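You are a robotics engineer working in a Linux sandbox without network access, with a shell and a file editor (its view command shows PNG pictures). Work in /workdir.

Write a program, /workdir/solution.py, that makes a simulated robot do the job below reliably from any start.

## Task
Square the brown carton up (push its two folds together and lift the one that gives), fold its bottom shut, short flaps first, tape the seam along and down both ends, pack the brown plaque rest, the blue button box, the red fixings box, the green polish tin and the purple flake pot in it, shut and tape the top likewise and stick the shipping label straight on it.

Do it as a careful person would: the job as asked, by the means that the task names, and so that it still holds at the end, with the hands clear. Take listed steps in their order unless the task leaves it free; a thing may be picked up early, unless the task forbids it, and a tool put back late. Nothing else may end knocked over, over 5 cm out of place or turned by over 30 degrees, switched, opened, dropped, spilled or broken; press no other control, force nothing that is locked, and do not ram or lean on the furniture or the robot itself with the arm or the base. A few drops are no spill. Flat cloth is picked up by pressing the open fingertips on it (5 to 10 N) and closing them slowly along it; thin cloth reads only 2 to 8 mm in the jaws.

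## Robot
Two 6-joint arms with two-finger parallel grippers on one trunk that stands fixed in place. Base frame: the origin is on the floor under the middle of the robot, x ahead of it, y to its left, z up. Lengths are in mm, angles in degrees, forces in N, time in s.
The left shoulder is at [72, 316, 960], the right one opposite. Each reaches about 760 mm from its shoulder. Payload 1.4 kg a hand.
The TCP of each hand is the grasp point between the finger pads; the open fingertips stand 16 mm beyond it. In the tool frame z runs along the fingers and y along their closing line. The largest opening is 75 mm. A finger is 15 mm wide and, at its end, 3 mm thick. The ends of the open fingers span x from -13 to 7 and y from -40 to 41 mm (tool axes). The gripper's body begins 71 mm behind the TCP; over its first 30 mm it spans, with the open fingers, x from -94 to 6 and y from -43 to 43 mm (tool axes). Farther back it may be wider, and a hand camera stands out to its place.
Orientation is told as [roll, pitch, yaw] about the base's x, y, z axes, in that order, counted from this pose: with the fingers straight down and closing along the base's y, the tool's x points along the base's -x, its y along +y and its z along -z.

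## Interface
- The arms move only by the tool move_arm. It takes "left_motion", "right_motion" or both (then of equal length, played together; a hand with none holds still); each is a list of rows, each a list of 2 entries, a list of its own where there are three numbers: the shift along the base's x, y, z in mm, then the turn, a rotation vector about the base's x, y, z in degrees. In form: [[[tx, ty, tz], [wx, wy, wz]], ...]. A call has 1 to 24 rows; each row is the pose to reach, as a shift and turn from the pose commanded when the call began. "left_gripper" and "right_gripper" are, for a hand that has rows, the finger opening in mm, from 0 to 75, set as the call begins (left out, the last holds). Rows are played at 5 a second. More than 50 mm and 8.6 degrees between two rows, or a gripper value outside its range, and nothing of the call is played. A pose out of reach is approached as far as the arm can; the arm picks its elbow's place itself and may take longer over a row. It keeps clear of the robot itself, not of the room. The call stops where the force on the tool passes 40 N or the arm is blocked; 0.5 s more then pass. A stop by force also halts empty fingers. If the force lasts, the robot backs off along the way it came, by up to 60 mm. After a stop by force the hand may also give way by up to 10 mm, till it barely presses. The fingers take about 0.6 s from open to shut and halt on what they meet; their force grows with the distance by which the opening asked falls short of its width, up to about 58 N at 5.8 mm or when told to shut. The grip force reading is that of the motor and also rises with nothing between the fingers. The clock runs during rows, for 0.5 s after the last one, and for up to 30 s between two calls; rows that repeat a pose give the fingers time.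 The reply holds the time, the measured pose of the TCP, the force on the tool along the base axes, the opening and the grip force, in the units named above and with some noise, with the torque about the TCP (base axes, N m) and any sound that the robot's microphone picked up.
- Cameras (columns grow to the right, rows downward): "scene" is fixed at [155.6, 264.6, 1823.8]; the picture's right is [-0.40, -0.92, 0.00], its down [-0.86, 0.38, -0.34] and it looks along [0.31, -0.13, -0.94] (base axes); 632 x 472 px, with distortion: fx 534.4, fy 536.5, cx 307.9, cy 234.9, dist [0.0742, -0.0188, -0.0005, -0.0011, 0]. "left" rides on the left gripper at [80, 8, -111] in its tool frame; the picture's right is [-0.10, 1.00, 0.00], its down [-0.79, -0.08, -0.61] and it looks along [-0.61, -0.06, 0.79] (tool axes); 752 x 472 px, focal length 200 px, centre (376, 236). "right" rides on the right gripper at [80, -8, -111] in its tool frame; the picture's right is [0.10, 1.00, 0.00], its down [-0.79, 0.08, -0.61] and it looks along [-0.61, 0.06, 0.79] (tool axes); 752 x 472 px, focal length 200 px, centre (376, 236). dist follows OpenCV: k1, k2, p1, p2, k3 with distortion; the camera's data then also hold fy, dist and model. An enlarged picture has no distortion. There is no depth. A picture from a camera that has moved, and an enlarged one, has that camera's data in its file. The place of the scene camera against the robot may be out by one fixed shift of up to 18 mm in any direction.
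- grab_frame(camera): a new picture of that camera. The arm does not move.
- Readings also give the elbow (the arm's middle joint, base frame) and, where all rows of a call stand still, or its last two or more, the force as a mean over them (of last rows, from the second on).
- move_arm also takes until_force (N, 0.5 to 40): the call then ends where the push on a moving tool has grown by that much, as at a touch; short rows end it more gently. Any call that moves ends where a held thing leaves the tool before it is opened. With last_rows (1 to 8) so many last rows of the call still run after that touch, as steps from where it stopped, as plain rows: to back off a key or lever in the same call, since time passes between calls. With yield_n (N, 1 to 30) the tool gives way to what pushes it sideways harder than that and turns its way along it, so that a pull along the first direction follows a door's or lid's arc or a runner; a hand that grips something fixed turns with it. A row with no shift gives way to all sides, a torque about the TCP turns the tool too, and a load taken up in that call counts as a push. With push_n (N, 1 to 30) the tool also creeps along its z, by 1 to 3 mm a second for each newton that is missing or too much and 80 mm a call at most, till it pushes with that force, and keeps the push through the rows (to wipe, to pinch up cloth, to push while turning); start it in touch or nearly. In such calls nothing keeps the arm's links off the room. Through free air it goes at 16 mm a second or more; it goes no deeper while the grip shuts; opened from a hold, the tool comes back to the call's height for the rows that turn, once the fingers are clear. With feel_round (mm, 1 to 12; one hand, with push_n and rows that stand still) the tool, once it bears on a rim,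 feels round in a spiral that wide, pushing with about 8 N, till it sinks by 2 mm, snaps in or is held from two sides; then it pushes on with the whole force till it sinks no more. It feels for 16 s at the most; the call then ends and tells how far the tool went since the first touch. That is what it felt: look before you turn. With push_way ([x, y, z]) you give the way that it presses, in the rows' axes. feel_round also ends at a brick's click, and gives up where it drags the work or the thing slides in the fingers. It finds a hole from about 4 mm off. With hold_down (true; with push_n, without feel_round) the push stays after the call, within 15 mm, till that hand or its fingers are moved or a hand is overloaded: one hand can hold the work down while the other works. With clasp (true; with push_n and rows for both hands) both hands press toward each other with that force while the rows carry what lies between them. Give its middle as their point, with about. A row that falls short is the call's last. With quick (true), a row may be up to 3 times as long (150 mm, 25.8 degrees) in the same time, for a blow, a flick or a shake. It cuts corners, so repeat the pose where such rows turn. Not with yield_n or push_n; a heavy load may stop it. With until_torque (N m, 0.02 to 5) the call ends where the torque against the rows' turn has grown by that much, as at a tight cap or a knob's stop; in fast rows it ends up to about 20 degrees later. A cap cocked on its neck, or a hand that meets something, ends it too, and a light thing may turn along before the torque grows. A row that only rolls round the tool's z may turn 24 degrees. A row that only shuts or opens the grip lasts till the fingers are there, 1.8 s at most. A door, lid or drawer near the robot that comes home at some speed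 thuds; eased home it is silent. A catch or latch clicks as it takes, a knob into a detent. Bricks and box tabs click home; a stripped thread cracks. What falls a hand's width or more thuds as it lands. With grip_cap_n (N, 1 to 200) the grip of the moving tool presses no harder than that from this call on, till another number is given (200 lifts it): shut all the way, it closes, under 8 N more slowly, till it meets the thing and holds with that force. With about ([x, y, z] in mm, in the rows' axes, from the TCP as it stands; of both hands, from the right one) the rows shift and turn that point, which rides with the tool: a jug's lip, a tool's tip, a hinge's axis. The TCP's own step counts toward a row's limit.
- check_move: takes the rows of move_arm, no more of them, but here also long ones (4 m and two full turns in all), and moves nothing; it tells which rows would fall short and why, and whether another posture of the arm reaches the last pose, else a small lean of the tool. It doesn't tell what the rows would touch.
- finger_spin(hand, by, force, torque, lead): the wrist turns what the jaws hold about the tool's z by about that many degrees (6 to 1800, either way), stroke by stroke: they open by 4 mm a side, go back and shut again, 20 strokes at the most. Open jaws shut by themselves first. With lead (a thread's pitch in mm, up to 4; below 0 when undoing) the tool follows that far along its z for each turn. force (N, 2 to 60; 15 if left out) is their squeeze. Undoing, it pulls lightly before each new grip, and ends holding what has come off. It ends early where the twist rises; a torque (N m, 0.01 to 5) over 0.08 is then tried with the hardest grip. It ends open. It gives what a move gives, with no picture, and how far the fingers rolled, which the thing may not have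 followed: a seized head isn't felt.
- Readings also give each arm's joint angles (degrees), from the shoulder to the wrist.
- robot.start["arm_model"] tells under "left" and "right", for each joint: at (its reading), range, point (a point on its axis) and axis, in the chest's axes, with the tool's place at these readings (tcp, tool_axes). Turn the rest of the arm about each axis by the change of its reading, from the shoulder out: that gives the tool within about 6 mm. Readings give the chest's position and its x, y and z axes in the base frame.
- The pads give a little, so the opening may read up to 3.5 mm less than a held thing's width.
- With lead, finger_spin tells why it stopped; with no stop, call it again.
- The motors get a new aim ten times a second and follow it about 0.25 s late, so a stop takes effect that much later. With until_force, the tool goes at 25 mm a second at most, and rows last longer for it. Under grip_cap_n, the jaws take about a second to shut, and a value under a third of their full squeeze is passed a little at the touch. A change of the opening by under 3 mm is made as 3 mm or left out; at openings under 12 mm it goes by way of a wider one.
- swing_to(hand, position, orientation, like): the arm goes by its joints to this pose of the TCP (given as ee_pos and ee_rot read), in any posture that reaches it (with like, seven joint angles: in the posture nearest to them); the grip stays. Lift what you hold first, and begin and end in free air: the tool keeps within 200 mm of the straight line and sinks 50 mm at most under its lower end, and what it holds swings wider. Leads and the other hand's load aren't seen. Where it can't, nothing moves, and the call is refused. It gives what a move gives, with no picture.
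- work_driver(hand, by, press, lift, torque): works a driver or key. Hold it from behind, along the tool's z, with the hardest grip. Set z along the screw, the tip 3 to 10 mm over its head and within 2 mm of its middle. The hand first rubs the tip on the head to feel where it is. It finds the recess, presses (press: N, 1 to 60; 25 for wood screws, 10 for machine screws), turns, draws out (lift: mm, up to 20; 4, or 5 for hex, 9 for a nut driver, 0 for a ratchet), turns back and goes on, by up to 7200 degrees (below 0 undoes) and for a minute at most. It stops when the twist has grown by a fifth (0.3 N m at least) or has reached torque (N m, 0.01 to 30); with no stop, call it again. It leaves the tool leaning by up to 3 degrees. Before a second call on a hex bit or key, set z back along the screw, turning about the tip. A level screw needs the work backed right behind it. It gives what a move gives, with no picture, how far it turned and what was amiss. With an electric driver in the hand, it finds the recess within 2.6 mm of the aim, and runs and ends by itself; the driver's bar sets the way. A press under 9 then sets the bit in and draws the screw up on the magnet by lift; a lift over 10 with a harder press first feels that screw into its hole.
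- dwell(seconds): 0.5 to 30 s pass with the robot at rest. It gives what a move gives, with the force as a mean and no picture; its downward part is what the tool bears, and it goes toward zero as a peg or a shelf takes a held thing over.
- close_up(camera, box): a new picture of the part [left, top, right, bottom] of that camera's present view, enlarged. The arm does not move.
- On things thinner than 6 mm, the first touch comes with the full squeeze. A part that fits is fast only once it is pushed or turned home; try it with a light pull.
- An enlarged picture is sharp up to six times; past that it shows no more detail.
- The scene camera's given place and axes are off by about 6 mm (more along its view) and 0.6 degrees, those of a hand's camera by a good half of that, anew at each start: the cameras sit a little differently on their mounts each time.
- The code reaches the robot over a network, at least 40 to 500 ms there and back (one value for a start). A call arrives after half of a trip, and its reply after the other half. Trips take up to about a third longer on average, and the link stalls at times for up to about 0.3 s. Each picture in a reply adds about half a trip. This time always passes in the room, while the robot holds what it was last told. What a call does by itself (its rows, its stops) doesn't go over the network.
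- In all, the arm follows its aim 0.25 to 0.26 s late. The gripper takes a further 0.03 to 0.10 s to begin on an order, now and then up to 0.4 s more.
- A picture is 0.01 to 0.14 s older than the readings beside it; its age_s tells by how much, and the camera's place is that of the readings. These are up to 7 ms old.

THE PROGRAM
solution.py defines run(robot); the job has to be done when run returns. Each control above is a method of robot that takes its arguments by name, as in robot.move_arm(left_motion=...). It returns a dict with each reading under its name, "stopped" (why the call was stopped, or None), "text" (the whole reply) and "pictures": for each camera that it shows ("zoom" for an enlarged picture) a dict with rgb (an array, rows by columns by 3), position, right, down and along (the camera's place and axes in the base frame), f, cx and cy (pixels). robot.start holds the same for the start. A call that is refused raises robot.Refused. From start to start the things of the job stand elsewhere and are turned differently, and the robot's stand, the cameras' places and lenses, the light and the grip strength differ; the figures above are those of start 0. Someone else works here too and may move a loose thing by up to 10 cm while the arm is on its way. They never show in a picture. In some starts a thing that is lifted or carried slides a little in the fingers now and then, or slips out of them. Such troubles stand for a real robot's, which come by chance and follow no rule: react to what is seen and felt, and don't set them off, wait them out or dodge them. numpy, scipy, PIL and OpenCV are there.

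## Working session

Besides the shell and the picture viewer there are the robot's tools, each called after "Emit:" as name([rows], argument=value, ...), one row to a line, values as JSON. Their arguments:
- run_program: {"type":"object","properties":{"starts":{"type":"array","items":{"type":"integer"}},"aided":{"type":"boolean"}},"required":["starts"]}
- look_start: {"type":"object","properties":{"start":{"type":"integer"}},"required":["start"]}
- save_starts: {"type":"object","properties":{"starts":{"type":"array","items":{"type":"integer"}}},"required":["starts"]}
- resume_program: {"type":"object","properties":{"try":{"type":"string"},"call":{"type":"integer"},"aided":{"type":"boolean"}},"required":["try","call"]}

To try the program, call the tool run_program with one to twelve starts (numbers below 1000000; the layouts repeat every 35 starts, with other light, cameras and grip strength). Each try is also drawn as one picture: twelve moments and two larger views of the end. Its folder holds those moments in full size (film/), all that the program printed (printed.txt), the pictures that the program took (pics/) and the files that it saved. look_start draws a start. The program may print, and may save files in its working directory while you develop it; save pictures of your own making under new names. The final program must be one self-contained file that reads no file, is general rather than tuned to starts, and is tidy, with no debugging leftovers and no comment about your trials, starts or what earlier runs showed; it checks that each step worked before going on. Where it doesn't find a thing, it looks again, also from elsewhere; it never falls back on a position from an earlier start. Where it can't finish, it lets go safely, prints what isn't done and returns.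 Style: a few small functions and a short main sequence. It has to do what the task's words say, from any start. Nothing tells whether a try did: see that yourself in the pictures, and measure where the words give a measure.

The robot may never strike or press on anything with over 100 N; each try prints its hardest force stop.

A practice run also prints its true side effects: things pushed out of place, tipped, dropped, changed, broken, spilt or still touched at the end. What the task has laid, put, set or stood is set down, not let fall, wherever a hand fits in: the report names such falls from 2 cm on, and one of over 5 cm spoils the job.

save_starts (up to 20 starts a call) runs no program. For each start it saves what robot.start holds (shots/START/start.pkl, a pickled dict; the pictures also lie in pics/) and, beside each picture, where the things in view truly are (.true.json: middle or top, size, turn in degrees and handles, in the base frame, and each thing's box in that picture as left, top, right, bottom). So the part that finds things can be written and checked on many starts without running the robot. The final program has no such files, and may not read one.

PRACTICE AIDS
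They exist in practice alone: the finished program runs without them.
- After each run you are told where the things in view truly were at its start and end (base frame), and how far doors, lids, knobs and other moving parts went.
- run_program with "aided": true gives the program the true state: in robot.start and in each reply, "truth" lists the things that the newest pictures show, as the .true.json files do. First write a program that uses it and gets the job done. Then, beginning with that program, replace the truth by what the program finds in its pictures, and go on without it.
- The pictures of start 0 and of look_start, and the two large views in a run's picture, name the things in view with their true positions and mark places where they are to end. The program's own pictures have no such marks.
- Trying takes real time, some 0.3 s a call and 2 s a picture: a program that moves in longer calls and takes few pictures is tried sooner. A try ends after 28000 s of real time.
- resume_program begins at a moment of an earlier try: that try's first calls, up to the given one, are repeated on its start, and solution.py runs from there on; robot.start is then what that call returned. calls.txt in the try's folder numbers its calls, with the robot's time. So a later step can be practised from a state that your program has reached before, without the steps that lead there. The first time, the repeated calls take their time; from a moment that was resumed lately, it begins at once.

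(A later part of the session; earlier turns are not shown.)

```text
truly, at the start (base frame, mm): brown carton middle [425.0, 124.0, 742.0], turned -65.0 degrees; brown plaque rest middle [649.0, 192.0, 767.0], turned 177.0 degrees; brown carton inside top [384.0, 105.0, 828.0], turned -65.0 degrees; blue button box middle [706.0, 429.0, 769.0], turned 177.0 degrees; red fixings box middle [617.0, 348.0, 770.0], turned 177.0 degrees; green polish tin middle [693.0, 265.0, 766.0], turned 177.0 degrees; purple flake pot middle [722.0, 340.0, 774.0], turned 177.0 degrees; shipping label middle [466.0, -518.0, 830.0], turned -89.0 degrees; brown carton back bottom flap middle [411.0, -70.0, 752.0], turned to 0.0 degrees (shut 90.0, open 0.0); brown carton front bottom flap middle [339.0, 85.0, 742.0], turned to 0.0 degrees (shut 90.0, open 0.0); brown carton left bottom flap middle [328.0, 118.0, 749.0], turned to 0.0 degrees (shut 90.0, open 0.0); brown carton back wall middle [496.0, -30.0, 752.0], turned to 178.0 degrees (shut 90.0, open 0.0); brown carton left wall middle [410.0, 156.0, 749.0], turned to 2.0 degrees (shut 90.0, open 0.0); brown carton back top flap middle [581.0, 9.0, 752.0], turned to 0.0 degrees (shut 90.0, open 0.0); brown carton front top flap middle [510.0, 163.0, 742.0], turned to 0.0 degrees (shut 90.0, open 0.0); brown carton left top flap middle [492.0, 194.0, 749.0], turned to 0.0 degrees (shut 90.0, open 0.0)
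truly, at the end (base frame, mm): brown carton middle [466.0, -141.0, 792.0], turned -171.0 degrees; brown plaque rest middle [487.0, -93.0, 759.0], turned 10.0 degrees; brown carton inside top [452.0, -55.0, 748.0], turned -171.0 degrees; blue button box middle [506.0, -19.0, 761.0], turned 7.0 degrees; red fixings box middle [382.0, -106.0, 762.0], turned 7.0 degrees; green polish tin middle [366.0, -47.0, 758.0], turned 9.0 degrees; purple flake pot middle [435.0, -34.0, 762.0], turned 1.0 degrees; shipping label middle [459.0, -96.0, 845.0], turned -81.0 degrees; brown carton back top flap middle [444.0, -12.0, 843.0], turned to 90.1 degrees (shut 90.0, open 0.0); brown carton back wall middle [437.0, 31.0, 792.0], turned to 90.3 degrees (shut 90.0, open 0.0); brown carton right top flap middle [374.0, -68.0, 839.0], turned to 90.0 degrees (shut 90.0, open 0.0); red tape gun middle [507.0, -360.0, 784.0], turned -3.0 degrees; brown carton front top flap middle [459.0, -98.0, 843.0], turned to 90.3 degrees (shut 90.0, open 0.0); label feeder middle [492.0, -518.0, 792.0], turned -89.0 degrees; brown carton right wall middle [331.0, -75.0, 792.0], turned to 89.7 degrees (shut 90.0, open 0.0); brown carton left top flap middle [529.0, -42.0, 839.0], turned to 90.0 degrees (shut 90.0, open 0.0)
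truly, parts that move: brown carton back bottom flap turns from 90 (shut) to 0 (open) degrees: 0 at the start, 0 to 90.3 on the way, 90 at the end; brown carton front bottom flap turns from 90 (shut) to 0 (open) degrees: 0 at the start, 0 to 90.3 on the way, 90 at the end; brown carton left bottom flap turns from 90 (shut) to 0 (open) degrees: 0 at the start, 0 to 145.3 on the way, 89.7 at the end; brown carton back wall turns from 90 (shut) to 0 (open) degrees: 178 at the start, 45 to 178 on the way, 90.3 at the end; brown carton left wall turns from 90 (shut) to 0 (open) degrees: 2 at the start, 2 to 135 on the way, 89.7 at the end; brown carton back top flap turns from 90 (shut) to 0 (open) degrees: 0 at the start, 0 to 90.3 on the way, 90.1 at the end; brown carton front top flap turns from 90 (shut) to 0 (open) degrees: 0 at the start, -6.1 to 90.3 on the way, 90.3 at the end; brown carton left top flap turns from 90 (shut) to 0 (open) degrees: 0 at the start, -75.9 to 137.2 on the way, 90 at the end

start 25: the program ran to its end; ended at 389 s after 161 calls; force stops 0; side effects: none; picture: runs/073_start25/film.png
truly, at the start (base frame, mm): brown carton middle [377.0, 125.0, 742.0], turned -90.0 degrees; brown plaque rest middle [419.0, 534.0, 767.0], turned 61.0 degrees; brown carton inside top [332.0, 125.0, 828.0], turned -90.0 degrees; blue button box middle [606.0, 378.0, 769.0], turned 61.0 degrees; red fixings box middle [573.0, 493.0, 770.0], turned 61.0 degrees; green polish tin middle [464.0, 463.0, 766.0], turned 61.0 degrees; purple flake pot middle [519.0, 403.0, 774.0], turned 61.0 degrees; shipping label middle [357.0, -417.0, 830.0], turned -90.0 degrees; brown carton back bottom flap middle [283.0, -45.0, 752.0],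 turned to 0.0 degrees (shut 90.0, open 0.0); brown carton back wall middle [377.0, -45.0, 752.0], turned to 178.0 degrees (shut 90.0, open 0.0); brown carton front bottom flap middle [283.0, 125.0, 742.0], turned to 0.0 degrees (shut 90.0, open 0.0); brown carton left bottom flap middle [287.0, 160.0, 749.0], turned to 0.0 degrees (shut 90.0, open 0.0); brown carton left wall middle [377.0, 160.0, 749.0], turned to 2.0 degrees (shut 90.0, open 0.0); brown carton back top flap middle [471.0, -45.0, 752.0], turned to 0.0 degrees (shut 90.0, open 0.0); order board middle [527.0, 462.0, 747.0], turned 61.0 degrees; brown carton front top flap middle [471.0, 125.0, 742.0], turned to 0.0 degrees (shut 90.0, open 0.0)
truly, at the end (base frame, mm): brown carton middle [418.0, 189.0, 876.0], turned -174.0 degrees; brown plaque rest middle [419.0, 534.0, 767.0], turned 61.0 degrees; brown carton inside top [427.0, 103.0, 921.0], turned -174.0 degrees; blue button box middle [606.0, 378.0, 769.0], turned 61.0 degrees; red fixings box middle [573.0, 493.0, 770.0], turned 61.0 degrees; green polish tin middle [464.0, 463.0, 766.0], turned 61.0 degrees; purple flake pot middle [519.0, 403.0, 774.0], turned 61.0 degrees; shipping label middle [357.0, -417.0, 830.0], turned -90.0 degrees; brown carton front bottom flap middle [422.0, 155.0, 953.0], turned to 52.4 degrees (shut 90.0, open 0.0); brown carton right bottom flap middle [347.0, 93.0, 925.0], turned to 88.2 degrees (shut 90.0, open 0.0); brown carton back bottom flap middle [429.0, 45.0, 959.0], turned to 42.4 degrees (shut 90.0, open 0.0); brown carton right wall middle [304.0, 89.0, 876.0], turned to 88.4 degrees (shut 90.0, open 0.0); brown carton left bottom flap middle [503.0, 112.0, 924.0], turned to 88.6 degrees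 (shut 90.0, open 0.0); brown carton front top flap middle [418.0, 188.0, 783.0], turned to 2.0 degrees (shut 90.0, open 0.0); label feeder middle [383.0, -417.0, 792.0], turned -90.0 degrees; brown carton left wall middle [546.0, 116.0, 876.0], turned to 88.4 degrees (shut 90.0, open 0.0)
truly, parts that move: brown carton back bottom flap turns from 90 (shut) to 0 (open) degrees: 0 at the start, 0 to 90.3 on the way, 42.4 at the end; brown carton back wall turns from 90 (shut) to 0 (open) degrees: 178 at the start, 45 to 178 on the way, 91.6 at the end; brown carton front bottom flap turns from 90 (shut) to 0 (open) degrees: 0 at the start, 0 to 90.3 on the way, 52.4 at the end; brown carton left bottom flap turns from 90 (shut) to 0 (open) degrees: 0 at the start, 0 to 144.9 on the way, 88.6 at the end; brown carton left wall turns from 90 (shut) to 0 (open) degrees: 2 at the start, 2 to 135 on the way, 88.4 at the end; brown carton back top flap turns from 90 (shut) to 0 (open) degrees: 0 at the start, -0.7 to 0.4 on the way, 0.3 at the end; brown carton front top flap turns from 90 (shut) to 0 (open) degrees: 0 at the start, -0.3 to 2 on the way, 2 at the end; brown carton left top flap turns from 90 (shut) to 0 (open) degrees: 0 at the start, 0 to 1.3 on the way, 1.2 at the end

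start 26: the program ran to its end; ended at 972 s after 393 calls; force stops 0; side effects: none; picture: runs/073_start26/film.png
truly, at the start (base frame, mm): brown carton middle [436.0, 129.0, 742.0], turned -90.0 degrees; brown plaque rest middle [452.0, 500.0, 767.0], turned 64.0 degrees; brown carton inside top [392.0, 128.0, 828.0], turned -90.0 degrees; blue button box middle [649.0, 356.0, 769.0], turned 64.0 degrees; red fixings box middle [609.0, 469.0, 770.0], turned 64.0 degrees; green polish tin middle [502.0, 432.0, 766.0], turned 64.0 degrees; purple flake pot middle [561.0, 376.0, 774.0], turned 64.0 degrees; shipping label middle [463.0, -402.0, 830.0], turned -89.0 degrees; brown carton back bottom flap middle [343.0, -42.0, 752.0], turned to 0.0 degrees (shut 90.0, open 0.0); brown carton back wall middle [437.0, -41.0, 752.0], turned to 178.0 degrees (shut 90.0, open 0.0); brown carton front bottom flap middle [342.0, 128.0, 742.0], turned to 0.0 degrees (shut 90.0, open 0.0); brown carton left bottom flap middle [346.0, 164.0, 749.0], turned to 0.0 degrees (shut 90.0, open 0.0); brown carton left wall middle [436.0, 164.0, 749.0], turned to 2.0 degrees (shut 90.0, open 0.0); brown carton back top flap middle [530.0, -41.0, 752.0], turned to 0.0 degrees (shut 90.0, open 0.0); brown carton front top flap middle [530.0, 129.0, 742.0], turned to 0.0 degrees (shut 90.0, open 0.0); brown carton left top flap middle [526.0, 164.0, 749.0], turned to 0.0 degrees (shut 90.0, open 0.0)
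truly, at the end (base frame, mm): brown carton middle [464.0, -124.0, 792.0], turned -166.0 degrees; brown carton inside top [443.0, -40.0, 748.0], turned -166.0 degrees; blue button box middle [491.0, -1.0, 761.0], turned -167.0 degrees; shipping label middle [455.0, -74.0, 845.0], turned -73.0 degrees; brown carton right top flap middle [366.0, -60.0, 839.0], turned to 90.0 degrees (shut 90.0, open 0.0); brown carton front top flap middle [454.0, -83.0, 843.0], turned to 90.2 degrees (shut 90.0, open 0.0); brown carton right wall middle [325.0, -70.0, 792.0], turned to 89.9 degrees (shut 90.0, open 0.0); brown carton back top flap middle [432.0, 2.0, 843.0], turned to 90.2 degrees (shut 90.0, open 0.0); red tape gun middle [504.0, -245.0, 784.0], turned -1.0 degrees; label feeder middle [489.0, -401.0, 792.0], turned -89.0 degrees; brown carton left top flap middle [519.0, -21.0, 839.0], turned to 90.0 degrees (shut 90.0, open 0.0); packing board middle [507.0, -329.0, 747.0], turned -89.0 degrees; brown carton front bottom flap middle [454.0, -82.0, 742.0], turned to 90.0 degrees (shut 90.0, open 0.0); brown carton back wall middle [421.0, 44.0, 792.0], turned to 90.1 degrees (shut 90.0, open 0.0)
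truly, parts that move: brown carton back bottom flap turns from 90 (shut) to 0 (open) degrees: 0 at the start, 0 to 90.4 on the way, 90 at the end; brown carton back wall turns from 90 (shut) to 0 (open) degrees: 178 at the start, 45 to 178 on the way, 90.1 at the end; brown carton front bottom flap turns from 90 (shut) to 0 (open) degrees: 0 at the start, 0 to 90.3 on the way, 90 at the end; brown carton left bottom flap turns from 90 (shut) to 0 (open) degrees: 0 at the start, 0 to 142.8 on the way, 89.7 at the end; brown carton left wall turns from 90 (shut) to 0 (open) degrees: 2 at the start, 2 to 117 on the way, 89.9 at the end; brown carton back top flap turns from 90 (shut) to 0 (open) degrees: 0 at the start, -0.5 to 90.3 on the way, 90.2 at the end; brown carton front top flap turns from 90 (shut) to 0 (open) degrees: 0 at the start, -5.2 to 90.3 on the way, 90.2 at the end; brown carton left top flap turns from 90 (shut) to 0 (open) degrees: 0 at the start, -75.3 to 137.2 on the way, 90 at the end

start 27: the program ran to its end; ended at 978 s after 392 calls; force stops 0; side effects: none; picture: runs/073_start27/film.png
truly, at the start (base frame, mm): brown plaque rest middle [429.0, 443.0, 767.0], turned 115.0 degrees; brown carton inside top [482.0, 125.0, 828.0], turned -90.0 degrees; blue button box middle [666.0, 504.0, 769.0], turned 115.0 degrees; red fixings box middle [553.0, 545.0, 770.0], turned 115.0 degrees; green polish tin middle [514.0, 439.0, 766.0], turned 115.0 degrees; purple flake pot middle [594.0, 448.0, 774.0], turned 115.0 degrees; shipping label middle [507.0, -417.0, 830.0], turned -90.0 degrees; brown carton back bottom flap middle [433.0, -45.0, 752.0], turned to 0.0 degrees (shut 90.0, open 0.0); brown carton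 right bottom flap middle [437.0, -80.0, 745.0], turned to -0.0 degrees (shut 90.0, open 0.0); brown carton front bottom flap middle [433.0, 125.0, 742.0], turned to 0.0 degrees (shut 90.0, open 0.0); brown carton left bottom flap middle [437.0, 160.0, 749.0], turned to 0.0 degrees (shut 90.0, open 0.0); brown carton back wall middle [527.0, -45.0, 752.0], turned to 178.0 degrees (shut 90.0, open 0.0); brown carton right wall middle [527.0, -80.0, 745.0], turned to 2.0 degrees (shut 90.0, open 0.0); brown carton left wall middle [527.0, 160.0, 749.0], turned to 2.0 degrees (shut 90.0, open 0.0); brown carton back top flap middle [621.0, -45.0, 752.0], turned to 0.0 degrees (shut 90.0, open 0.0); brown carton right top flap middle [617.0, -80.0, 745.0], turned to -0.0 degrees (shut 90.0, open 0.0)
truly, at the end (base frame, mm): brown carton middle [475.0, -136.0, 792.0], turned -168.0 degrees; brown carton inside top [457.0, -51.0, 748.0], turned -168.0 degrees; shipping label middle [467.0, -83.0, 845.0], turned -75.0 degrees; brown carton right top flap middle [380.0, -67.0, 839.0], turned to 90.0 degrees (shut 90.0, open 0.0); brown carton front top flap middle [466.0, -94.0, 843.0], turned to 90.2 degrees (shut 90.0, open 0.0); brown carton right wall middle [338.0, -76.0, 792.0], turned to 89.8 degrees (shut 90.0, open 0.0); brown carton back top flap middle [448.0, -8.0, 843.0], turned to 90.1 degrees (shut 90.0, open 0.0); brown carton left top flap middle [534.0, -35.0, 839.0], turned to 90.0 degrees (shut 90.0, open 0.0); red tape gun middle [550.0, -259.0, 784.0], turned -2.0 degrees; label feeder middle [533.0, -417.0, 792.0], turned -90.0 degrees; brown carton front bottom flap middle [466.0, -94.0, 742.0], turned to 90.0 degrees (shut 90.0, open 0.0); brown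 carton back wall middle [439.0, 34.0, 792.0], turned to 90.2 degrees (shut 90.0, open 0.0); packing board middle [552.0, -345.0, 747.0], turned -90.0 degrees
truly, parts that move: brown carton back bottom flap turns from 90 (shut) to 0 (open) degrees: 0 at the start, 0 to 90.3 on the way, 90 at the end; brown carton right bottom flap turns from 90 (shut) to 0 (open) degrees: -0 at the start, -0 to 142.6 on the way, 89.7 at the end; brown carton front bottom flap turns from 90 (shut) to 0 (open) degrees: 0 at the start, 0 to 90.3 on the way, 90 at the end; brown carton left bottom flap turns from 90 (shut) to 0 (open) degrees: 0 at the start, 0 to 148.1 on the way, 89.7 at the end; brown carton back wall turns from 90 (shut) to 0 (open) degrees: 178 at the start, 45 to 178 on the way, 90.2 at the end; brown carton right wall turns from 90 (shut) to 0 (open) degrees: 2 at the start, 2 to 135 on the way, 89.8 at the end; brown carton left wall turns from 90 (shut) to 0 (open) degrees: 2 at the start, 2 to 117.6 on the way, 89.8 at the end; brown carton back top flap turns from 90 (shut) to 0 (open) degrees: 0 at the start, -0.5 to 90.3 on the way, 90.1 at the end

start 28: the program ran to its end; ended at 1015 s after 398 calls; force stops 0; side effects: none; picture: runs/073_start28/film.png
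truly, at the start (base frame, mm): brown carton middle [498.0, 57.0, 742.0], turned -92.0 degrees; brown plaque rest middle [539.0, 311.0, 767.0], turned 147.0 degrees; brown carton inside top [453.0, 58.0, 828.0], turned -92.0 degrees; blue button box middle [707.0, 488.0, 769.0], turned 147.0 degrees; red fixings box middle [589.0, 463.0, 770.0], turned 147.0 degrees; green polish tin middle [613.0, 352.0, 766.0], turned 147.0 degrees; purple flake pot middle [676.0, 404.0, 774.0], turned 147.0 degrees; shipping label middle [449.0, -473.0, 830.0], turned -88.0 degrees; brown carton back bottom flap middle [398.0, -110.0, 752.0], turned to 0.0 degrees (shut 90.0, open 0.0); brown carton right bottom flap middle [401.0, -145.0, 745.0], turned to -0.0 degrees (shut 90.0, open 0.0); brown carton front bottom flap middle [404.0, 60.0, 742.0], turned to 0.0 degrees (shut 90.0, open 0.0); brown carton left bottom flap middle [409.0, 95.0, 749.0], turned to 0.0 degrees (shut 90.0, open 0.0); brown carton back wall middle [492.0, -113.0, 752.0], turned to 178.0 degrees (shut 90.0, open 0.0); brown carton right wall middle [491.0, -148.0, 745.0], turned to 2.0 degrees (shut 90.0, open 0.0); brown carton left wall middle [499.0, 92.0, 749.0], turned to 2.0 degrees (shut 90.0, open 0.0); brown carton back top flap middle [586.0, -116.0, 752.0], turned to 0.0 degrees (shut 90.0, open 0.0)
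truly, at the end (base frame, mm): brown carton middle [455.0, -135.0, 792.0], turned -168.0 degrees; brown plaque rest middle [474.0, -79.0, 759.0], turned 11.0 degrees; brown carton inside top [437.0, -50.0, 748.0], turned -168.0 degrees; shipping label middle [448.0, -87.0, 845.0], turned -77.0 degrees; brown carton right top flap middle [360.0, -66.0, 839.0], turned to 90.0 degrees (shut 90.0, open 0.0); brown carton front top flap middle [446.0, -92.0, 843.0], turned to 90.2 degrees (shut 90.0, open 0.0); brown carton right wall middle [318.0, -74.0, 792.0], turned to 89.7 degrees (shut 90.0, open 0.0); red tape gun middle [485.0, -314.0, 784.0], turned 0.0 degrees; brown carton back top flap middle [428.0, -7.0, 843.0], turned to 90.1 degrees (shut 90.0, open 0.0); label feeder middle [475.0, -472.0, 792.0], turned -88.0 degrees; brown carton back wall middle [419.0, 35.0, 792.0], turned to 90.3 degrees (shut 90.0, open 0.0); brown carton left top flap middle [514.0, -34.0, 839.0], turned to 90.0 degrees (shut 90.0, open 0.0); packing board middle [492.0, -400.0, 747.0], turned -88.0 degrees; brown carton front bottom flap middle [446.0, -92.0, 742.0], turned to 90.0 degrees (shut 90.0, open 0.0)
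truly, parts that move: brown carton back bottom flap turns from 90 (shut) to 0 (open) degrees: 0 at the start, 0 to 90.3 on the way, 90 at the end; brown carton right bottom flap turns from 90 (shut) to 0 (open) degrees: -0 at the start, -0 to 144.3 on the way, 89.7 at the end; brown carton front bottom flap turns from 90 (shut) to 0 (open) degrees: 0 at the start, 0 to 90.3 on the way, 90 at the end; brown carton left bottom flap turns from 90 (shut) to 0 (open) degrees: 0 at the start, 0 to 145.1 on the way, 89.7 at the end; brown carton back wall turns from 90 (shut) to 0 (open) degrees: 178 at the start, 45 to 178 on the way, 90.3 at the end; brown carton right wall turns from 90 (shut) to 0 (open) degrees: 2 at the start, 2 to 135 on the way, 89.7 at the end; brown carton left wall turns from 90 (shut) to 0 (open) degrees: 2 at the start, 2 to 119 on the way, 89.7 at the end; brown carton back top flap turns from 90 (shut) to 0 (open) degrees: 0 at the start, -0.5 to 90.3 on the way, 90.1 at the end

start 29: the program ran to its end; ended at 865 s after 377 calls; force stops 0; side effects: none; picture: runs/073_start29/film.png
truly, at the start (base frame, mm): brown carton middle [428.0, 80.0, 742.0], turned -85.0 degrees; brown plaque rest middle [417.0, 469.0, 767.0], turned 58.0 degrees; brown carton inside top [383.0, 76.0, 828.0], turned -85.0 degrees; blue button box middle [598.0, 305.0, 769.0], turned 58.0 degrees; red fixings box middle [570.0, 422.0, 770.0], turned 58.0 degrees; green polish tin middle [460.0, 396.0, 766.0], turned 58.0 degrees; purple flake pot middle [512.0, 334.0, 774.0], turned 58.0 degrees; shipping label middle [463.0, -480.0, 830.0], turned -92.0 degrees; label feeder middle [489.0, -481.0, 792.0], turned -92.0 degrees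; packing board middle [510.0, -410.0, 747.0], turned -92.0 degrees; red tape gun middle [511.0, -325.0, 784.0], turned -2.0 degrees; brown carton right bottom flap middle [357.0, -133.0, 745.0], turned to -0.0 degrees (shut 90.0, open 0.0); brown carton back bottom flap middle [350.0, -98.0, 752.0], turned to 0.0 degrees (shut 90.0, open 0.0); brown carton right wall middle [447.0, -125.0, 745.0], turned to 2.0 degrees (shut 90.0, open 0.0); brown carton back wall middle [444.0, -89.0, 752.0], turned to 178.0 degrees (shut 90.0, open 0.0); order board middle [522.0, 392.0, 747.0], turned 58.0 degrees
truly, at the end (base frame, mm): brown carton middle [464.0, -139.0, 792.0], turned -170.0 degrees; brown carton inside top [450.0, -53.0, 748.0], turned -170.0 degrees; blue button box middle [512.0, -15.0, 761.0], turned -172.0 degrees; shipping label middle [458.0, -95.0, 845.0], turned -81.0 degrees; brown carton right top flap middle [372.0, -66.0, 839.0], turned to 90.0 degrees (shut 90.0, open 0.0); brown carton front top flap middle [457.0, -96.0, 843.0], turned to 90.3 degrees (shut 90.0, open 0.0); brown carton right wall middle [329.0, -73.0, 792.0], turned to 89.8 degrees (shut 90.0, open 0.0); red tape gun middle [514.0, -322.0, 784.0], turned -4.0 degrees; brown carton back top flap middle [442.0, -10.0, 843.0], turned to 90.2 degrees (shut 90.0, open 0.0); brown carton back wall middle [435.0, 32.0, 792.0], turned to 90.2 degrees (shut 90.0, open 0.0); label feeder middle [489.0, -481.0, 792.0], turned -92.0 degrees; brown carton left top flap middle [527.0, -40.0, 839.0], turned to 90.0 degrees (shut 90.0, open 0.0); packing board middle [510.0, -410.0, 747.0], turned -92.0 degrees; order board middle [522.0, 392.0, 747.0], turned 58.0 degrees; brown carton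 front bottom flap middle [457.0, -96.0, 742.0], turned to 90.0 degrees (shut 90.0, open 0.0)
truly, parts that move: brown carton right bottom flap turns from 90 (shut) to 0 (open) degrees: -0 at the start, -0 to 144.6 on the way, 89.7 at the end; brown carton back bottom flap turns from 90 (shut) to 0 (open) degrees: 0 at the start, 0 to 90.3 on the way, 90 at the end; brown carton right wall turns from 90 (shut) to 0 (open) degrees: 2 at the start, 2 to 135 on the way, 89.8 at the end; brown carton back wall turns from 90 (shut) to 0 (open) degrees: 178 at the start, 45 to 178 on the way, 90.2 at the end; brown carton left top flap turns from 90 (shut) to 0 (open) degrees: 0 at the start, -68.4 to 137.2 on the way, 90 at the end; brown carton left wall turns from 90 (shut) to 0 (open) degrees: 2 at the start, 2 to 116.7 on the way, 89.8 at the end; brown carton right top flap turns from 90 (shut) to 0 (open) degrees: -0 at the start, -75.7 to 135.2 on the way, 90 at the end; brown carton left bottom flap turns from 90 (shut) to 0 (open) degrees: 0 at the start, 0 to 144.4 on the way, 89.7 at the end

start 30: the program ran to its end; ended at 1026 s after 482 calls; force stops 0; side effects: none; picture: runs/073_start30/film.png
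truly, at the start (base frame, mm): brown plaque rest middle [627.0, 360.0, 767.0], turned -135.0 degrees; brown carton inside top [371.0, 133.0, 828.0], turned -101.0 degrees; blue button box middle [489.0, 561.0, 769.0], turned -135.0 degrees; red fixings box middle [489.0, 441.0, 770.0], turned -135.0 degrees; green polish tin middle [602.0, 441.0, 766.0], turned -135.0 degrees; purple flake pot middle [565.0, 513.0, 774.0], turned -135.0 degrees; shipping label middle [393.0, -410.0, 830.0], turned -91.0 degrees; label feeder middle [419.0, -410.0, 792.0], turned -91.0 degrees; packing board middle [439.0, -338.0, 747.0], turned -91.0 degrees; red tape gun middle [439.0, -253.0, 784.0], turned -1.0 degrees; brown carton right wall middle [375.0, -77.0, 745.0], turned to 2.0 degrees (shut 90.0, open 0.0); brown carton right bottom flap middle [287.0, -60.0, 745.0], turned to -0.0 degrees (shut 90.0, open 0.0); brown carton right top flap middle [464.0, -95.0, 745.0], turned to -0.0 degrees (shut 90.0, open 0.0); brown carton back wall middle [382.0, -43.0, 752.0], turned to 178.0 degrees (shut 90.0, open 0.0); brown carton back bottom flap middle [290.0, -25.0, 752.0], turned to 0.0 degrees (shut 90.0, open 0.0); brown carton back top flap middle [474.0, -61.0, 752.0], turned to 0.0 degrees (shut 90.0, open 0.0)
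truly, at the end (base frame, mm): brown carton middle [474.0, -117.0, 792.0], turned -166.0 degrees; brown carton inside top [453.0, -32.0, 748.0], turned -166.0 degrees; shipping label middle [464.0, -75.0, 845.0], turned -77.0 degrees; brown carton right top flap middle [377.0, -51.0, 839.0], turned to 90.0 degrees (shut 90.0, open 0.0); brown carton front top flap middle [464.0, -75.0, 843.0], turned to 90.2 degrees (shut 90.0, open 0.0); red tape gun middle [441.0, -255.0, 784.0], turned -2.0 degrees; label feeder middle [419.0, -410.0, 792.0], turned -91.0 degrees; brown carton right wall middle [335.0, -61.0, 792.0], turned to 89.9 degrees (shut 90.0, open 0.0); packing board middle [439.0, -338.0, 747.0], turned -91.0 degrees; brown carton back top flap middle [443.0, 10.0, 843.0], turned to 90.2 degrees (shut 90.0, open 0.0); brown carton left top flap middle [530.0, -14.0, 839.0], turned to 90.0 degrees (shut 90.0, open 0.0); brown carton back wall middle [433.0, 52.0, 792.0], turned to 90.1 degrees (shut 90.0, open 0.0); brown carton front bottom flap middle [464.0, -75.0, 742.0], turned to 90.0 degrees (shut 90.0, open 0.0)
truly, parts that move: brown carton right wall turns from 90 (shut) to 0 (open) degrees: 2 at the start, 2 to 135 on the way, 89.9 at the end; brown carton right bottom flap turns from 90 (shut) to 0 (open) degrees: -0 at the start, -0 to 145.2 on the way, 89.7 at the end; brown carton right top flap turns from 90 (shut) to 0 (open) degrees: -0 at the start, -73.2 to 135.2 on the way, 90 at the end; brown carton back wall turns from 90 (shut) to 0 (open) degrees: 178 at the start, 45 to 178 on the way, 90.1 at the end; brown carton back bottom flap turns from 90 (shut) to 0 (open) degrees: 0 at the start, 0 to 90.3 on the way, 90 at the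 end; brown carton back top flap turns from 90 (shut) to 0 (open) degrees: 0 at the start, 0 to 90.3 on the way, 90.2 at the end; brown carton left wall turns from 90 (shut) to 0 (open) degrees: 2 at the start, 2 to 135 on the way, 89.9 at the end; brown carton left top flap turns from 90 (shut) to 0 (open) degrees: 0 at the start, -74.6 to 137.2 on the way, 90 at the end

start 31: the program ran to its end; ended at 964 s after 436 calls; force stops 0; side effects: none; picture: runs/073_start31/film.png
truly, at the start (base frame, mm): brown carton middle [346.0, 83.0, 742.0], turned -93.0 degrees; brown plaque rest middle [409.0, 523.0, 767.0], turned 41.0 degrees; brown carton inside top [302.0, 85.0, 828.0], turned -93.0 degrees; blue button box middle [533.0, 312.0, 769.0], turned 41.0 degrees; red fixings box middle [541.0, 432.0, 770.0], turned 41.0 degrees; green polish tin middle [428.0, 440.0, 766.0], turned 41.0 degrees; purple flake pot middle [460.0, 366.0, 774.0], turned 41.0 degrees; shipping label middle [358.0, -429.0, 830.0], turned -88.0 degrees; brown carton back bottom flap middle [243.0, -82.0, 752.0], turned to 0.0 degrees (shut 90.0, open 0.0); brown carton back wall middle [337.0, -87.0, 752.0], turned to 178.0 degrees (shut 90.0, open 0.0); brown carton front bottom flap middle [252.0, 88.0, 742.0], turned to 0.0 degrees (shut 90.0, open 0.0); brown carton left bottom flap middle [258.0, 123.0, 749.0], turned to 0.0 degrees (shut 90.0, open 0.0); brown carton left wall middle [348.0, 118.0, 749.0], turned to 2.0 degrees (shut 90.0, open 0.0); brown carton back top flap middle [430.0, -92.0, 752.0], turned to 0.0 degrees (shut 90.0, open 0.0); brown carton front top flap middle [440.0, 77.0, 742.0], turned to 0.0 degrees (shut 90.0, open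 0.0); brown carton left top flap middle [438.0, 113.0, 749.0], turned to 0.0 degrees (shut 90.0, open 0.0)
truly, at the end (base frame, mm): brown carton middle [472.0, -137.0, 792.0], turned -169.0 degrees; brown carton inside top [456.0, -51.0, 748.0], turned -169.0 degrees; blue button box middle [510.0, -16.0, 761.0], turned -171.0 degrees; shipping label middle [461.0, -90.0, 845.0], turned -79.0 degrees; brown carton right top flap middle [379.0, -66.0, 839.0], turned to 89.9 degrees (shut 90.0, open 0.0); red tape gun middle [399.0, -271.0, 784.0], turned -1.0 degrees; brown carton front top flap middle [464.0, -94.0, 843.0], turned to 90.2 degrees (shut 90.0, open 0.0); label feeder middle [384.0, -428.0, 792.0], turned -88.0 degrees; brown carton right wall middle [336.0, -74.0, 792.0], turned to 89.7 degrees (shut 90.0, open 0.0); packing board middle [401.0, -355.0, 747.0], turned -88.0 degrees; brown carton back top flap middle [447.0, -9.0, 843.0], turned to 90.2 degrees (shut 90.0, open 0.0); brown carton left top flap middle [533.0, -37.0, 839.0], turned to 89.9 degrees (shut 90.0, open 0.0); order board middle [487.0, 418.0, 747.0], turned 41.0 degrees; brown carton back wall middle [440.0, 34.0, 792.0], turned to 90.3 degrees (shut 90.0, open 0.0); brown carton front bottom flap middle [464.0, -94.0, 742.0], turned to 90.0 degrees (shut 90.0, open 0.0)
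truly, parts that move: brown carton back bottom flap turns from 90 (shut) to 0 (open) degrees: 0 at the start, 0 to 90.3 on the way, 90 at the end; brown carton back wall turns from 90 (shut) to 0 (open) degrees: 178 at the start, 45 to 178 on the way, 90.3 at the end; brown carton front bottom flap turns from 90 (shut) to 0 (open) degrees: 0 at the start, 0 to 90.3 on the way, 90 at the end; brown carton left bottom flap turns from 90 (shut) to 0 (open) degrees: 0 at the start, 0 to 143.6 on the way, 89.7 at the end; brown carton left wall turns from 90 (shut) to 0 (open) degrees: 2 at the start, 2 to 117.5 on the way, 89.7 at the end; brown carton back top flap turns from 90 (shut) to 0 (open) degrees: 0 at the start, -0.2 to 90.3 on the way, 90.2 at the end; brown carton front top flap turns from 90 (shut) to 0 (open) degrees: 0 at the start, -7.6 to 90.3 on the way, 90.2 at the end; brown carton left top flap turns from 90 (shut) to 0 (open) degrees: 0 at the start, -74.1 to 137.2 on the way, 89.9 at the end

start 32: the program ran to its end; ended at 389 s after 171 calls; force stops 0; side effects: carton right is still touched; picture: runs/073_start32/film.png
truly, at the start (base frame, mm): brown carton middle [477.0, 125.0, 742.0], turned -90.0 degrees; brown plaque rest middle [462.0, 581.0, 767.0], turned 34.0 degrees; brown carton inside top [432.0, 125.0, 828.0], turned -90.0 degrees; blue button box middle [560.0, 357.0, 769.0], turned 34.0 degrees; red fixings box middle [582.0, 475.0, 770.0], turned 34.0 degrees; green polish tin middle [471.0, 497.0, 766.0], turned 34.0 degrees; purple flake pot middle [494.0, 419.0, 774.0], turned 34.0 degrees; shipping label middle [457.0, -417.0, 830.0], turned -90.0 degrees; label feeder middle [483.0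, -417.0, 792.0], turned -90.0 degrees; packing board middle [502.0, -345.0, 747.0], turned -90.0 degrees; red tape gun middle [500.0, -260.0, 784.0], turned 0.0 degrees; brown carton right bottom flap middle [387.0, -80.0, 745.0], turned to -0.0 degrees (shut 90.0, open 0.0); brown carton back bottom flap middle [383.0, -45.0, 752.0], turned to 0.0 degrees (shut 90.0, open 0.0); brown carton right wall middle [477.0, -80.0, 745.0], turned to 2.0 degrees (shut 90.0, open 0.0); brown carton back wall middle [477.0, -45.0, 752.0], turned to 178.0 degrees (shut 90.0, open 0.0); order board middle [527.0, 468.0, 747.0], turned 34.0 degrees
truly, at the end (base frame, mm): brown carton middle [284.0, 58.0, 876.0], turned -179.0 degrees; brown plaque rest middle [462.0, 581.0, 767.0], turned 34.0 degrees; brown carton inside top [280.0, -29.0, 920.0], turned -179.0 degrees; blue button box middle [560.0, 357.0, 769.0], turned 34.0 degrees; red fixings box middle [582.0, 475.0, 770.0], turned 34.0 degrees; green polish tin middle [471.0, 497.0, 766.0], turned 34.0 degrees; purple flake pot middle [494.0, 419.0, 774.0], turned 34.0 degrees; shipping label middle [457.0, -417.0, 830.0], turned -90.0 degrees; brown carton back bottom flap middle [276.0, -72.0, 926.0], turned to 89.8 degrees (shut 90.0, open 0.0); brown carton back wall middle [282.0, -115.0, 876.0], turned to 91.3 degrees (shut 90.0, open 0.0); brown carton left bottom flap middle [356.0, -27.0, 931.0], turned to 89.7 degrees (shut 90.0, open 0.0); brown carton front bottom flap middle [278.0, 15.0, 926.0], turned to 89.8 degrees (shut 90.0, open 0.0); brown carton right bottom flap middle [199.0, -30.0, 913.0], turned to 89.8 degrees (shut 90.0, open 0.0); brown carton left wall middle [404.0, -27.0, 890.0], turned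 to 88.7 degrees (shut 90.0, open 0.0); brown carton back top flap middle [293.0, -116.0, 782.0], turned to -1.1 degrees (shut 90.0, open 0.0); brown carton right wall middle [162.0, -30.0, 862.0], turned to 88.7 degrees (shut 90.0, open 0.0)
truly, parts that move: brown carton right bottom flap turns from 90 (shut) to 0 (open) degrees: -0 at the start, -0 to 147.2 on the way, 89.8 at the end; brown carton back bottom flap turns from 90 (shut) to 0 (open) degrees: 0 at the start, 0 to 90.4 on the way, 89.8 at the end; brown carton right wall turns from 90 (shut) to 0 (open) degrees: 2 at the start, 2 to 135 on the way, 88.7 at the end; brown carton back wall turns from 90 (shut) to 0 (open) degrees: 178 at the start, 45 to 178 on the way, 91.3 at the end; brown carton left wall turns from 90 (shut) to 0 (open) degrees: 2 at the start, 2 to 119.7 on the way, 88.7 at the end; brown carton left bottom flap turns from 90 (shut) to 0 (open) degrees: 0 at the start, 0 to 143.9 on the way, 89.7 at the end; brown carton left top flap turns from 90 (shut) to 0 (open) degrees: 0 at the start, 0 to 1.3 on the way, 1 at the end; brown carton front bottom flap turns from 90 (shut) to 0 (open) degrees: 0 at the start, 0 to 90.3 on the way, 89.8 at the end
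```

```bash
cd /workdir; ./L 'EXC|Giving|Backing|labelled|leant|thud' | cut -c1-220; ./L HANDLE | awk '/^##/{printf "\n%s",$2} /HANDLE/{printf " %s",$4}'; echo; ./T
```

```text
## 073_start21
The carton is packed, taped and labelled.
## 073_start22
Backing off: stopped in row 6 (left hand): the force on the tool passed its limit at 40 N (the readings are from after the stop); the commanded pose is now the measured one
Giving up: the purple flake pot cannot be gripped. Not done: pack it, shut and tape its top, label it.
EXC failed ['run:1399', 'g:1457', 'pack:1323', 'pack_item:1308', 'g:1457', 'take_item:1285']
## 073_start23
The carton is packed, taped and labelled.
## 073_start24
The carton is packed, taped and labelled.
## 073_start25
Backing off: stopped in row 13 (right hand): the held thing left the tool; the commanded pose is now the measured one
Giving up: the tape gun is not to be seen. Not done: shut and tape its bottom, stand it upright, pack it, shut and tape its top, label it.
EXC failed ['run:1399', 'g:1457', 'shut_bottom:1186', 'shut_and_tape:1177', 'g:1457', 'lay_gun_down:1117', 'locate:772']
## 073_start26
The carton is packed, taped and labelled.
## 073_start27
The carton is packed, taped and labelled.
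## 073_start28
The carton is packed, taped and labelled.
## 073_start29
The carton is packed, taped and labelled.
## 073_start30
The carton is packed, taped and labelled.
## 073_start31
The carton is packed, taped and labelled.
## 073_start32
Giving up: the carton is not to be seen. Not done: shut and tape its bottom, stand it upright, pack it, shut and tape its top, label it.
EXC failed ['run:1399', 'g:1457', 'shut_bottom:1186', 'shut_and_tape:1178', 'see_carton:831', 'locate:772']
18:03:58

073_start21 0.00 0.12 0.11 0.10 0.16 0.11
073_start22 0.00 0.05 0.10
073_start23 0.00 0.07 0.09 0.11 0.09 0.08
073_start24 0.00 0.05 0.10 0.12 0.04 0.08
073_start25 0.00 0.21 0.06
073_start26 0.00 0.07 0.07 0.16 0.05 0.08
073_start27 0.00 0.06 0.08 0.14 0.04 0.08
073_start28 0.00 0.08 0.07 0.17 0.09 0.08
073_start29 0.00 0.05 0.09 0.11 0.06 0.09
073_start30 0.00 0.07 0.10 0.15 0.08 0.08 0.21 0.08 0.10 0.21 0.10 0.08
073_start31 0.00 0.07 0.12 0.18 0.06 0.12 0.20 0.09 0.13
073_start32 0.00 0.07 0.14
21 136: - - r r - r - r rS - - - | 166  90 [450.2 -43.6 -77.9] 0.78  true [463 -34 876] yaw -166  bb90 fb90 lb90 rb90 rw88
21 340: - - r r - r - r rS - - - | 370  90 [445.9 -42.9 -78.4] 0.77  true [460 -31 792] yaw -167  bt90 ft90 lt90 rt90 rw89
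22 140: - - r r - r - r rS - - - | 170  90 [448.4 -47.5 -81.1] 1.04  true [464 -50 876] yaw -171  bb90 fb90 lb90 rb90 rw88
23 136: - - r r - r - r rS - - - | 166  90 [447.5 -44.4 -79.6] 1.05  true [444 -52 876] yaw -170  bb90 bt1 fb90 lb90 rb90 rw88
23 340: - - r r - r - r rS - - - | 370  90 [447.5 -49.2 -78. ] 1.08  yaw -169  bt90 ft90 lt90 rt90 rw89
24 122: - - r r - r - r rS - - - | 152  90 [444.7 -46.  -81.5] 0.95  true [448 -48 876] yaw -170  bb90 fb90 lb90 rb90 rw88
24 312: - - r r - r - r rS - - - | 342  90 [447.4 -48.7 -80.5] 1.04  true [452 -50 792] yaw -171  bt90 ft90 lt90 rt90
25 130: - - - - - L
26 137: - - r r - r - r S - - - | 167  90 [447.8 -44.7 -77.8] 0.86  true [448 -36 876] yaw -166  bb90 bt1 fb90 lb90 rb90 rw88
26 336: - - r r - r - r rS - - - | 366  90 [442.2 -43.7 -78. ] 0.85  yaw -167  bt90 ft90 lt90 rt90 rw89
27 136: - - r r - r - r S - - - | 166  90 [447.4 -46.6 -80.5] 0.85  true [457 -52 876] yaw -171  bb90 bt1 fb90 lb90 rb90 rw88
27 335: - - r r - r - r rS - - - | 365  90 [446.8 -45.3 -76.8] 0.91  yaw -168  bt90 ft90 lt90 rb89 rt90 rw89
28 137: - - r r - r - r rS - - - | 167  90 [445.3 -43.8 -79.5] 1.01  true [436 -50 876] yaw -170  bb90 bt1 fb90 lb90 rb90 rw88
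28 341: - - r r - r - r rS - - - | 371  90 [447.2 -45.3 -77.7] 1.16  true [437 -50 792] yaw -168  bt90 ft90 lt90 rb89 rt90 rw89
29 130: - - r r - r - r rS - - - | 160  90 [451.1 -45.6 -78.2] 0.95  true [454 -55 876] yaw -169  bb90 fb90 lb90 rb90 rw88
29 320: - - r r - r - r rS - - - | 350  90 [445.  -40.9 -78. ] 0.98  true [450 -52 792] yaw -170  bt90 ft90 lt90 rt90 rw89
30 136: - - - r - r - r rS - - - | 166  90 [450.8 -46.5 -81.8] 1.03  true [457 -35 876] yaw -170  bb90 fb90 lb90 rb90 rw89
30 175: - - r r - S - - r S - - | 205  90 [ 385.   -47.2 -103.5] 0.59  true [308 -20 876] yaw 167  bb90 fb90 lb90 rb90
30 228: - - r r - r - r rS - - - | 258  90 [451.8 -49.9 -82.1] 1.05  true [459 -37 876] yaw -170  bb90 fb90 lb90 rb90 rw89
30 425: - - r r - r - r rS - - - | 455  90 [445.6 -42.8 -78. ] 1.00  yaw -166  bt90 ft90 lt90 rt90 rw89
31 129: - - r r - r - r rS - - - | 159  90 [445.3 -38.8 -79.1] 0.79  true [451 -45 876] yaw -171  bb90 fb90 lb90 rb90 rw88
31 333: - - rS r - r - r rS - - - | 363  90 [450.8 -40.  -76.1] 0.84  yaw -168  bt90 ft90 lt90 rt90 rw89
31 379: - - r r - r - r rS - - - | 409  90 [450.9 -44.9 -77.8] 0.81  yaw -169  bt90 ft90 lt90 rt90 rw89
32 130: - - r r S r - - rS rS S - | 160  0 [329.1  40.2 -90.4] 0.17  true [283 -28 876] yaw -179  bb90 bt-1 fb90 lb89 rb89 rw88
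```

```bash
cd /workdir; ./G 073_start32 126 158 150; echo; ./G 073_start30 140 150 150; echo; ./G 073_start30 168 200 150
```

```text
 . 126 t281 fold_long_flaps:1046
 . 127 t283 fold_long_flaps:1047 l [438 -57 186] e[-1 -2 -6] F[-1 4 19] w0
 . 128 t287 fold_long_flaps:1048 r [332 -314 371] e[2 1 1] F[1 0 3] w0
SEE 130 t287 carton 90 [448.4 -44. -78.3] off [1.2 1.6 -0.6] s0.82 cpu1 true [443 -31 876] yaw -165 tilt 90 bb90 fb88 ft-2 lb90 rb91 rw88
== 130 t287 real 414 take_gun
 . 131 t292 home_in:778 r [434 -292 213] e[0 2 -1] F[-4 0 -1] w55
SEE 132 t292 tape gun at rest [488.6 -279.5 -3.1] off [-2. 0.7 1.3] s1.82 cpu1
 . 133 t295 grip_gun:1077 r [431 -294 45] e[-2 1 1] F[0 1 1] w55
 . 134 t297 grip_gun:1078 r [431 -294 45] e[-1 0 1] F[-2 0 2] w22
 HANDLE 135 10431 0.00 0
 . 136 t300 lift_gun:1083 r [432 -295 246] e[-1 0 2] F[0 0 -6] w22
 HANDLE 137 9760 0.07 0
 . 138 t304 take_gun:1104 r [591 -235 232] e[-1 -9 -3] F[2 0 -3] w22
 HANDLE 139 10002 0.14 91
 . 140 t306 run_tape:1134 r [594 -14 236] e[-6 -2 6] F[-7 -1 -6] w22
 . 141 t308 run_tape:1135 l [440 -58 186] e[0 -4 -6] F[-1 0 15] w0 r [594 -15 129] e[-3 -1 7] F[0 -1 -3] w22
 NOTE 142 ['heard: rip']
 . 142 t312 run_tape:1137 l [444 -53 187] e[4 1 -5] F[-8 -4 14] w0 r [577 -18 175] e[-4 -1 -5] F[10 1 -4] w22
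 NOTE 143 ['heard: rip']
 . 143 t317 run_tape:1139 l [418 -62 187] e[-22 -8 -5] F[-6 -3 16] w0 r [546 -56 186] e[48 -22 -16] F[15 4 -4] w22
 NOTE 144 ['heard: snap']
 . 144 t319 run_tape:1140 l [425 0 186] e[-3 -3 -6] F[-1 2 17] w0
 NOTE 145 ['heard: rip, rip, rip']
 . 145 t324 run_tape:1141 l [410 -4 188] e[-18 -6 -4] F[-2 -1 16] w0 r [324 -65 216] e[13 7 40] F[-1 0 1] w22
 . 146 t326 run_tape:1141 l [410 -4 188] e[-18 -6 -4] F[-4 -1 16] w0 r [328 -61 213] e[17 11 37] F[0 1 3] w22
 . 147 t327 run_tape:1142 l [397 -10 187] e[-31 -13 -5] F[2 2 16] w0 r [366 -77 211] e[49 -6 51] F[0 -1 1] w22
 NOTE 148 ['heard: snap, rip, rip']
 . 148 t330 run_tape:1144 l [397 -9 186] e[-31 -12 -6] F[2 1 18] w0 r [404 -55 206] e[88 17 76] F[-2 -1 6] w22
 NOTE 149 ['heard: snap, rip']
 . 149 t333 run_tape:1145 l [412 -4 188] e[-17 -7 -4] F[-1 -1 13] w0 r [297 -75 222] e[3 1 2] F[0 0 -6] w22
 NOTE 150 ['heard: snap']
 . 150 t336 run_tape:1146 r [587 -229 232] e[-5 -3 -3] F[-3 1 -5] w22
 . 151 t337 run_tape:1147 l [436 103 270] e[8 0 -2] F[0 0 -2] w0
== 151 t337 real 479 lay_gun_down
 . 152 t341 put_back:366 r [498 -286 252] e[0 4 8] F[-6 0 -6] w22
 . 153 t345 put_back:367 r [436 -293 53] e[2 1 7] F[-6 0 1] w22
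 . 154 t346 put_back:369 r [435 -293 46] e[1 1 2] F[-3 0 3] w22
 . 155 t349 put_back:370 r [436 -294 47] e[1 0 3] F[-1 0 0] w55
 . 156 t350 put_back:371 r [441 -293 211] e[7 0 -3] F[1 0 -2] w55
 . 157 t353 stand_back:571 l [332 269 370] e[2 -2 0] F[0 0 -2] w0 r [332 -270 369] e[2 -2 -1] F[2 0 2] w55

 . 140 t297 grip_gun:1078 r [363 -276 45] e[-1 2 1] F[1 -1 5] w22
 HANDLE 141 10481 0.00 0
 . 142 t300 lift_gun:1083 r [361 -277 246] e[-2 1 2] F[0 1 -7] w22
 HANDLE 143 9833 0.07 0
 . 144 t303 take_gun:1104 r [579 -247 231] e[-1 -10 -4] F[-4 2 -6] w22
 HANDLE 145 9790 0.10 88
 . 146 t305 run_tape:1134 r [611 -24 239] e[7 -1 9] F[-4 0 -6] w22
 . 147 t308 run_tape:1135 l [437 -57 183] e[-5 -3 -9] F[1 0 14] w0 r [603 -29 127] e[2 -5 5] F[-2 0 -4] w22
 . 148 t312 run_tape:1137 l [442 -51 184] e[0 3 -8] F[-6 -1 11] w0 r [584 -29 173] e[0 -3 -7] F[11 0 -2] w22
 NOTE 149 ['heard: rip, rip']
 . 149 t316 run_tape:1139 l [437 -56 183] e[-4 -2 -9] F[1 1 15] w0 r [520 -38 203] e[20 0 1] F[2 -1 7] w22
 . 150 t318 run_tape:1140 l [428 4 183] e[-6 1 -9] F[0 2 16] w0

 . 168 t358 fold_long_flaps:1038 l [435 18 239] e[-7 -2 -3] F[-3 2 0] w0 r [456 -110 238] e[-5 2 -4] F[5 0 0] w0
 . 169 t360 fold_long_flaps:1040 l [432 7 230] e[-10 -8 -10] F[0 0 1] w0 r [451 -96 230] e[-8 11 -10] F[0 0 0] w0
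 . 170 t362 fold_long_flaps:1045 l [439 -19 186] e[-8 0 -6] F[-2 5 11] w0 r [449 -77 186] e[-5 -3 -5] F[1 -3 8] w0
 . 171 t370 fold_long_flaps:1046
 . 172 t372 fold_long_flaps:1047 l [438 -56 182] e[-5 0 -10] F[0 4 17] w0
 . 173 t376 fold_long_flaps:1048 r [330 -314 372] e[0 3 2] F[2 -1 3] w0
SEE 175 t376 carton 90 [449.6 -49.9 -82.4] off [-1.2 -3.4 -0.6] s0.94 cpu0 true [458 -37 876] yaw -170 tilt 90 bb90 fb90 ft-2 lb90 rb90 rw89
== 175 t376 real 533 take_gun
 . 176 t380 home_in:778 r [363 -277 215] e[-2 1 1] F[-3 -1 -1] w55
SEE 177 t380 tape gun at rest [427.5 -265.1 -4.4] off [6.1 -2.7 -1.1] s1.85 cpu1
 . 178 t382 grip_gun:1077 r [370 -278 46] e[-1 1 2] F[-1 0 1] w55
 . 179 t384 grip_gun:1078 r [371 -278 45] e[0 0 1] F[0 0 6] w22
 HANDLE 180 11216 0.15 0
 . 181 t387 lift_gun:1083 r [371 -279 246] e[0 0 2] F[0 -2 -7] w22
 HANDLE 182 10459 0.08 0
 . 183 t391 take_gun:1104 r [578 -252 232] e[-1 -10 -3] F[-4 2 -6] w22
 HANDLE 184 10360 0.08 88
 . 185 t393 run_tape:1134 r [610 -29 242] e[7 0 12] F[-3 0 -6] w22
 . 186 t395 run_tape:1135 l [437 -61 182] e[-4 -2 -10] F[-2 4 15] w0 r [599 -32 124] e[-1 -2 2] F[4 1 -5] w22
 NOTE 187 ['heard: rip']
 . 187 t400 run_tape:1137 l [450 -54 183] e[9 5 -9] F[-5 0 12] w0 r [573 -33 174] e[-11 -1 -6] F[6 0 -6] w22
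 NOTE 188 ['heard: rip']
 . 188 t404 run_tape:1139 l [429 -64 183] e[-12 -5 -9] F[-2 -1 14] w0 r [528 -65 182] e[28 -21 -20] F[8 0 -2] w22
 . 189 t406 run_tape:1140 l [429 0 183] e[-4 2 -9] F[0 2 16] w0
 NOTE 190 ['heard: snap']
 . 190 t412 run_tape:1141 l [415 -3 185] e[-18 -2 -7] F[-3 1 15] w0 r [319 -65 210] e[8 3 34] F[0 -2 1] w22
 . 191 t413 run_tape:1141 l [415 -3 185] e[-18 -2 -7] F[-4 1 13] w0 r [325 -63 208] e[14 6 32] F[1 1 2] w22
 . 192 t414 run_tape:1142 l [402 -10 183] e[-31 -8 -9] F[6 5 17] w0 r [361 -80 206] e[45 -12 46] F[-1 0 -1] w22
 NOTE 193 ['heard: rip']
 . 193 t417 run_tape:1144 l [404 -10 183] e[-30 -9 -9] F[4 6 17] w0 r [402 -65 205] e[86 3 75] F[0 0 3] w22
 NOTE 194 ['heard: snap']
 . 194 t419 run_tape:1145 l [418 -6 184] e[-15 -4 -8] F[-2 0 13] w0 r [297 -71 222] e[3 0 2] F[0 1 -5] w22
 . 195 t422 run_tape:1146 r [579 -249 236] e[-1 -7 1] F[-3 1 -4] w22
 . 196 t423 run_tape:1147 l [440 95 268] e[7 -3 -4] F[0 0 -1] w0
== 196 t423 real 606 lay_gun_down
 . 197 t427 put_back:366 r [428 -268 249] e[-1 4 5] F[-2 -1 -6] w22
 . 198 t432 put_back:367 r [362 -276 50] e[-4 2 4] F[1 0 -3] w22
 . 199 t432 put_back:369 r [362 -277 45] e[-4 1 1] F[-5 0 9] w22
 . 200 t434 put_back:370 r [364 -276 44] e[-1 1 0] F[-2 0 2] w55
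```

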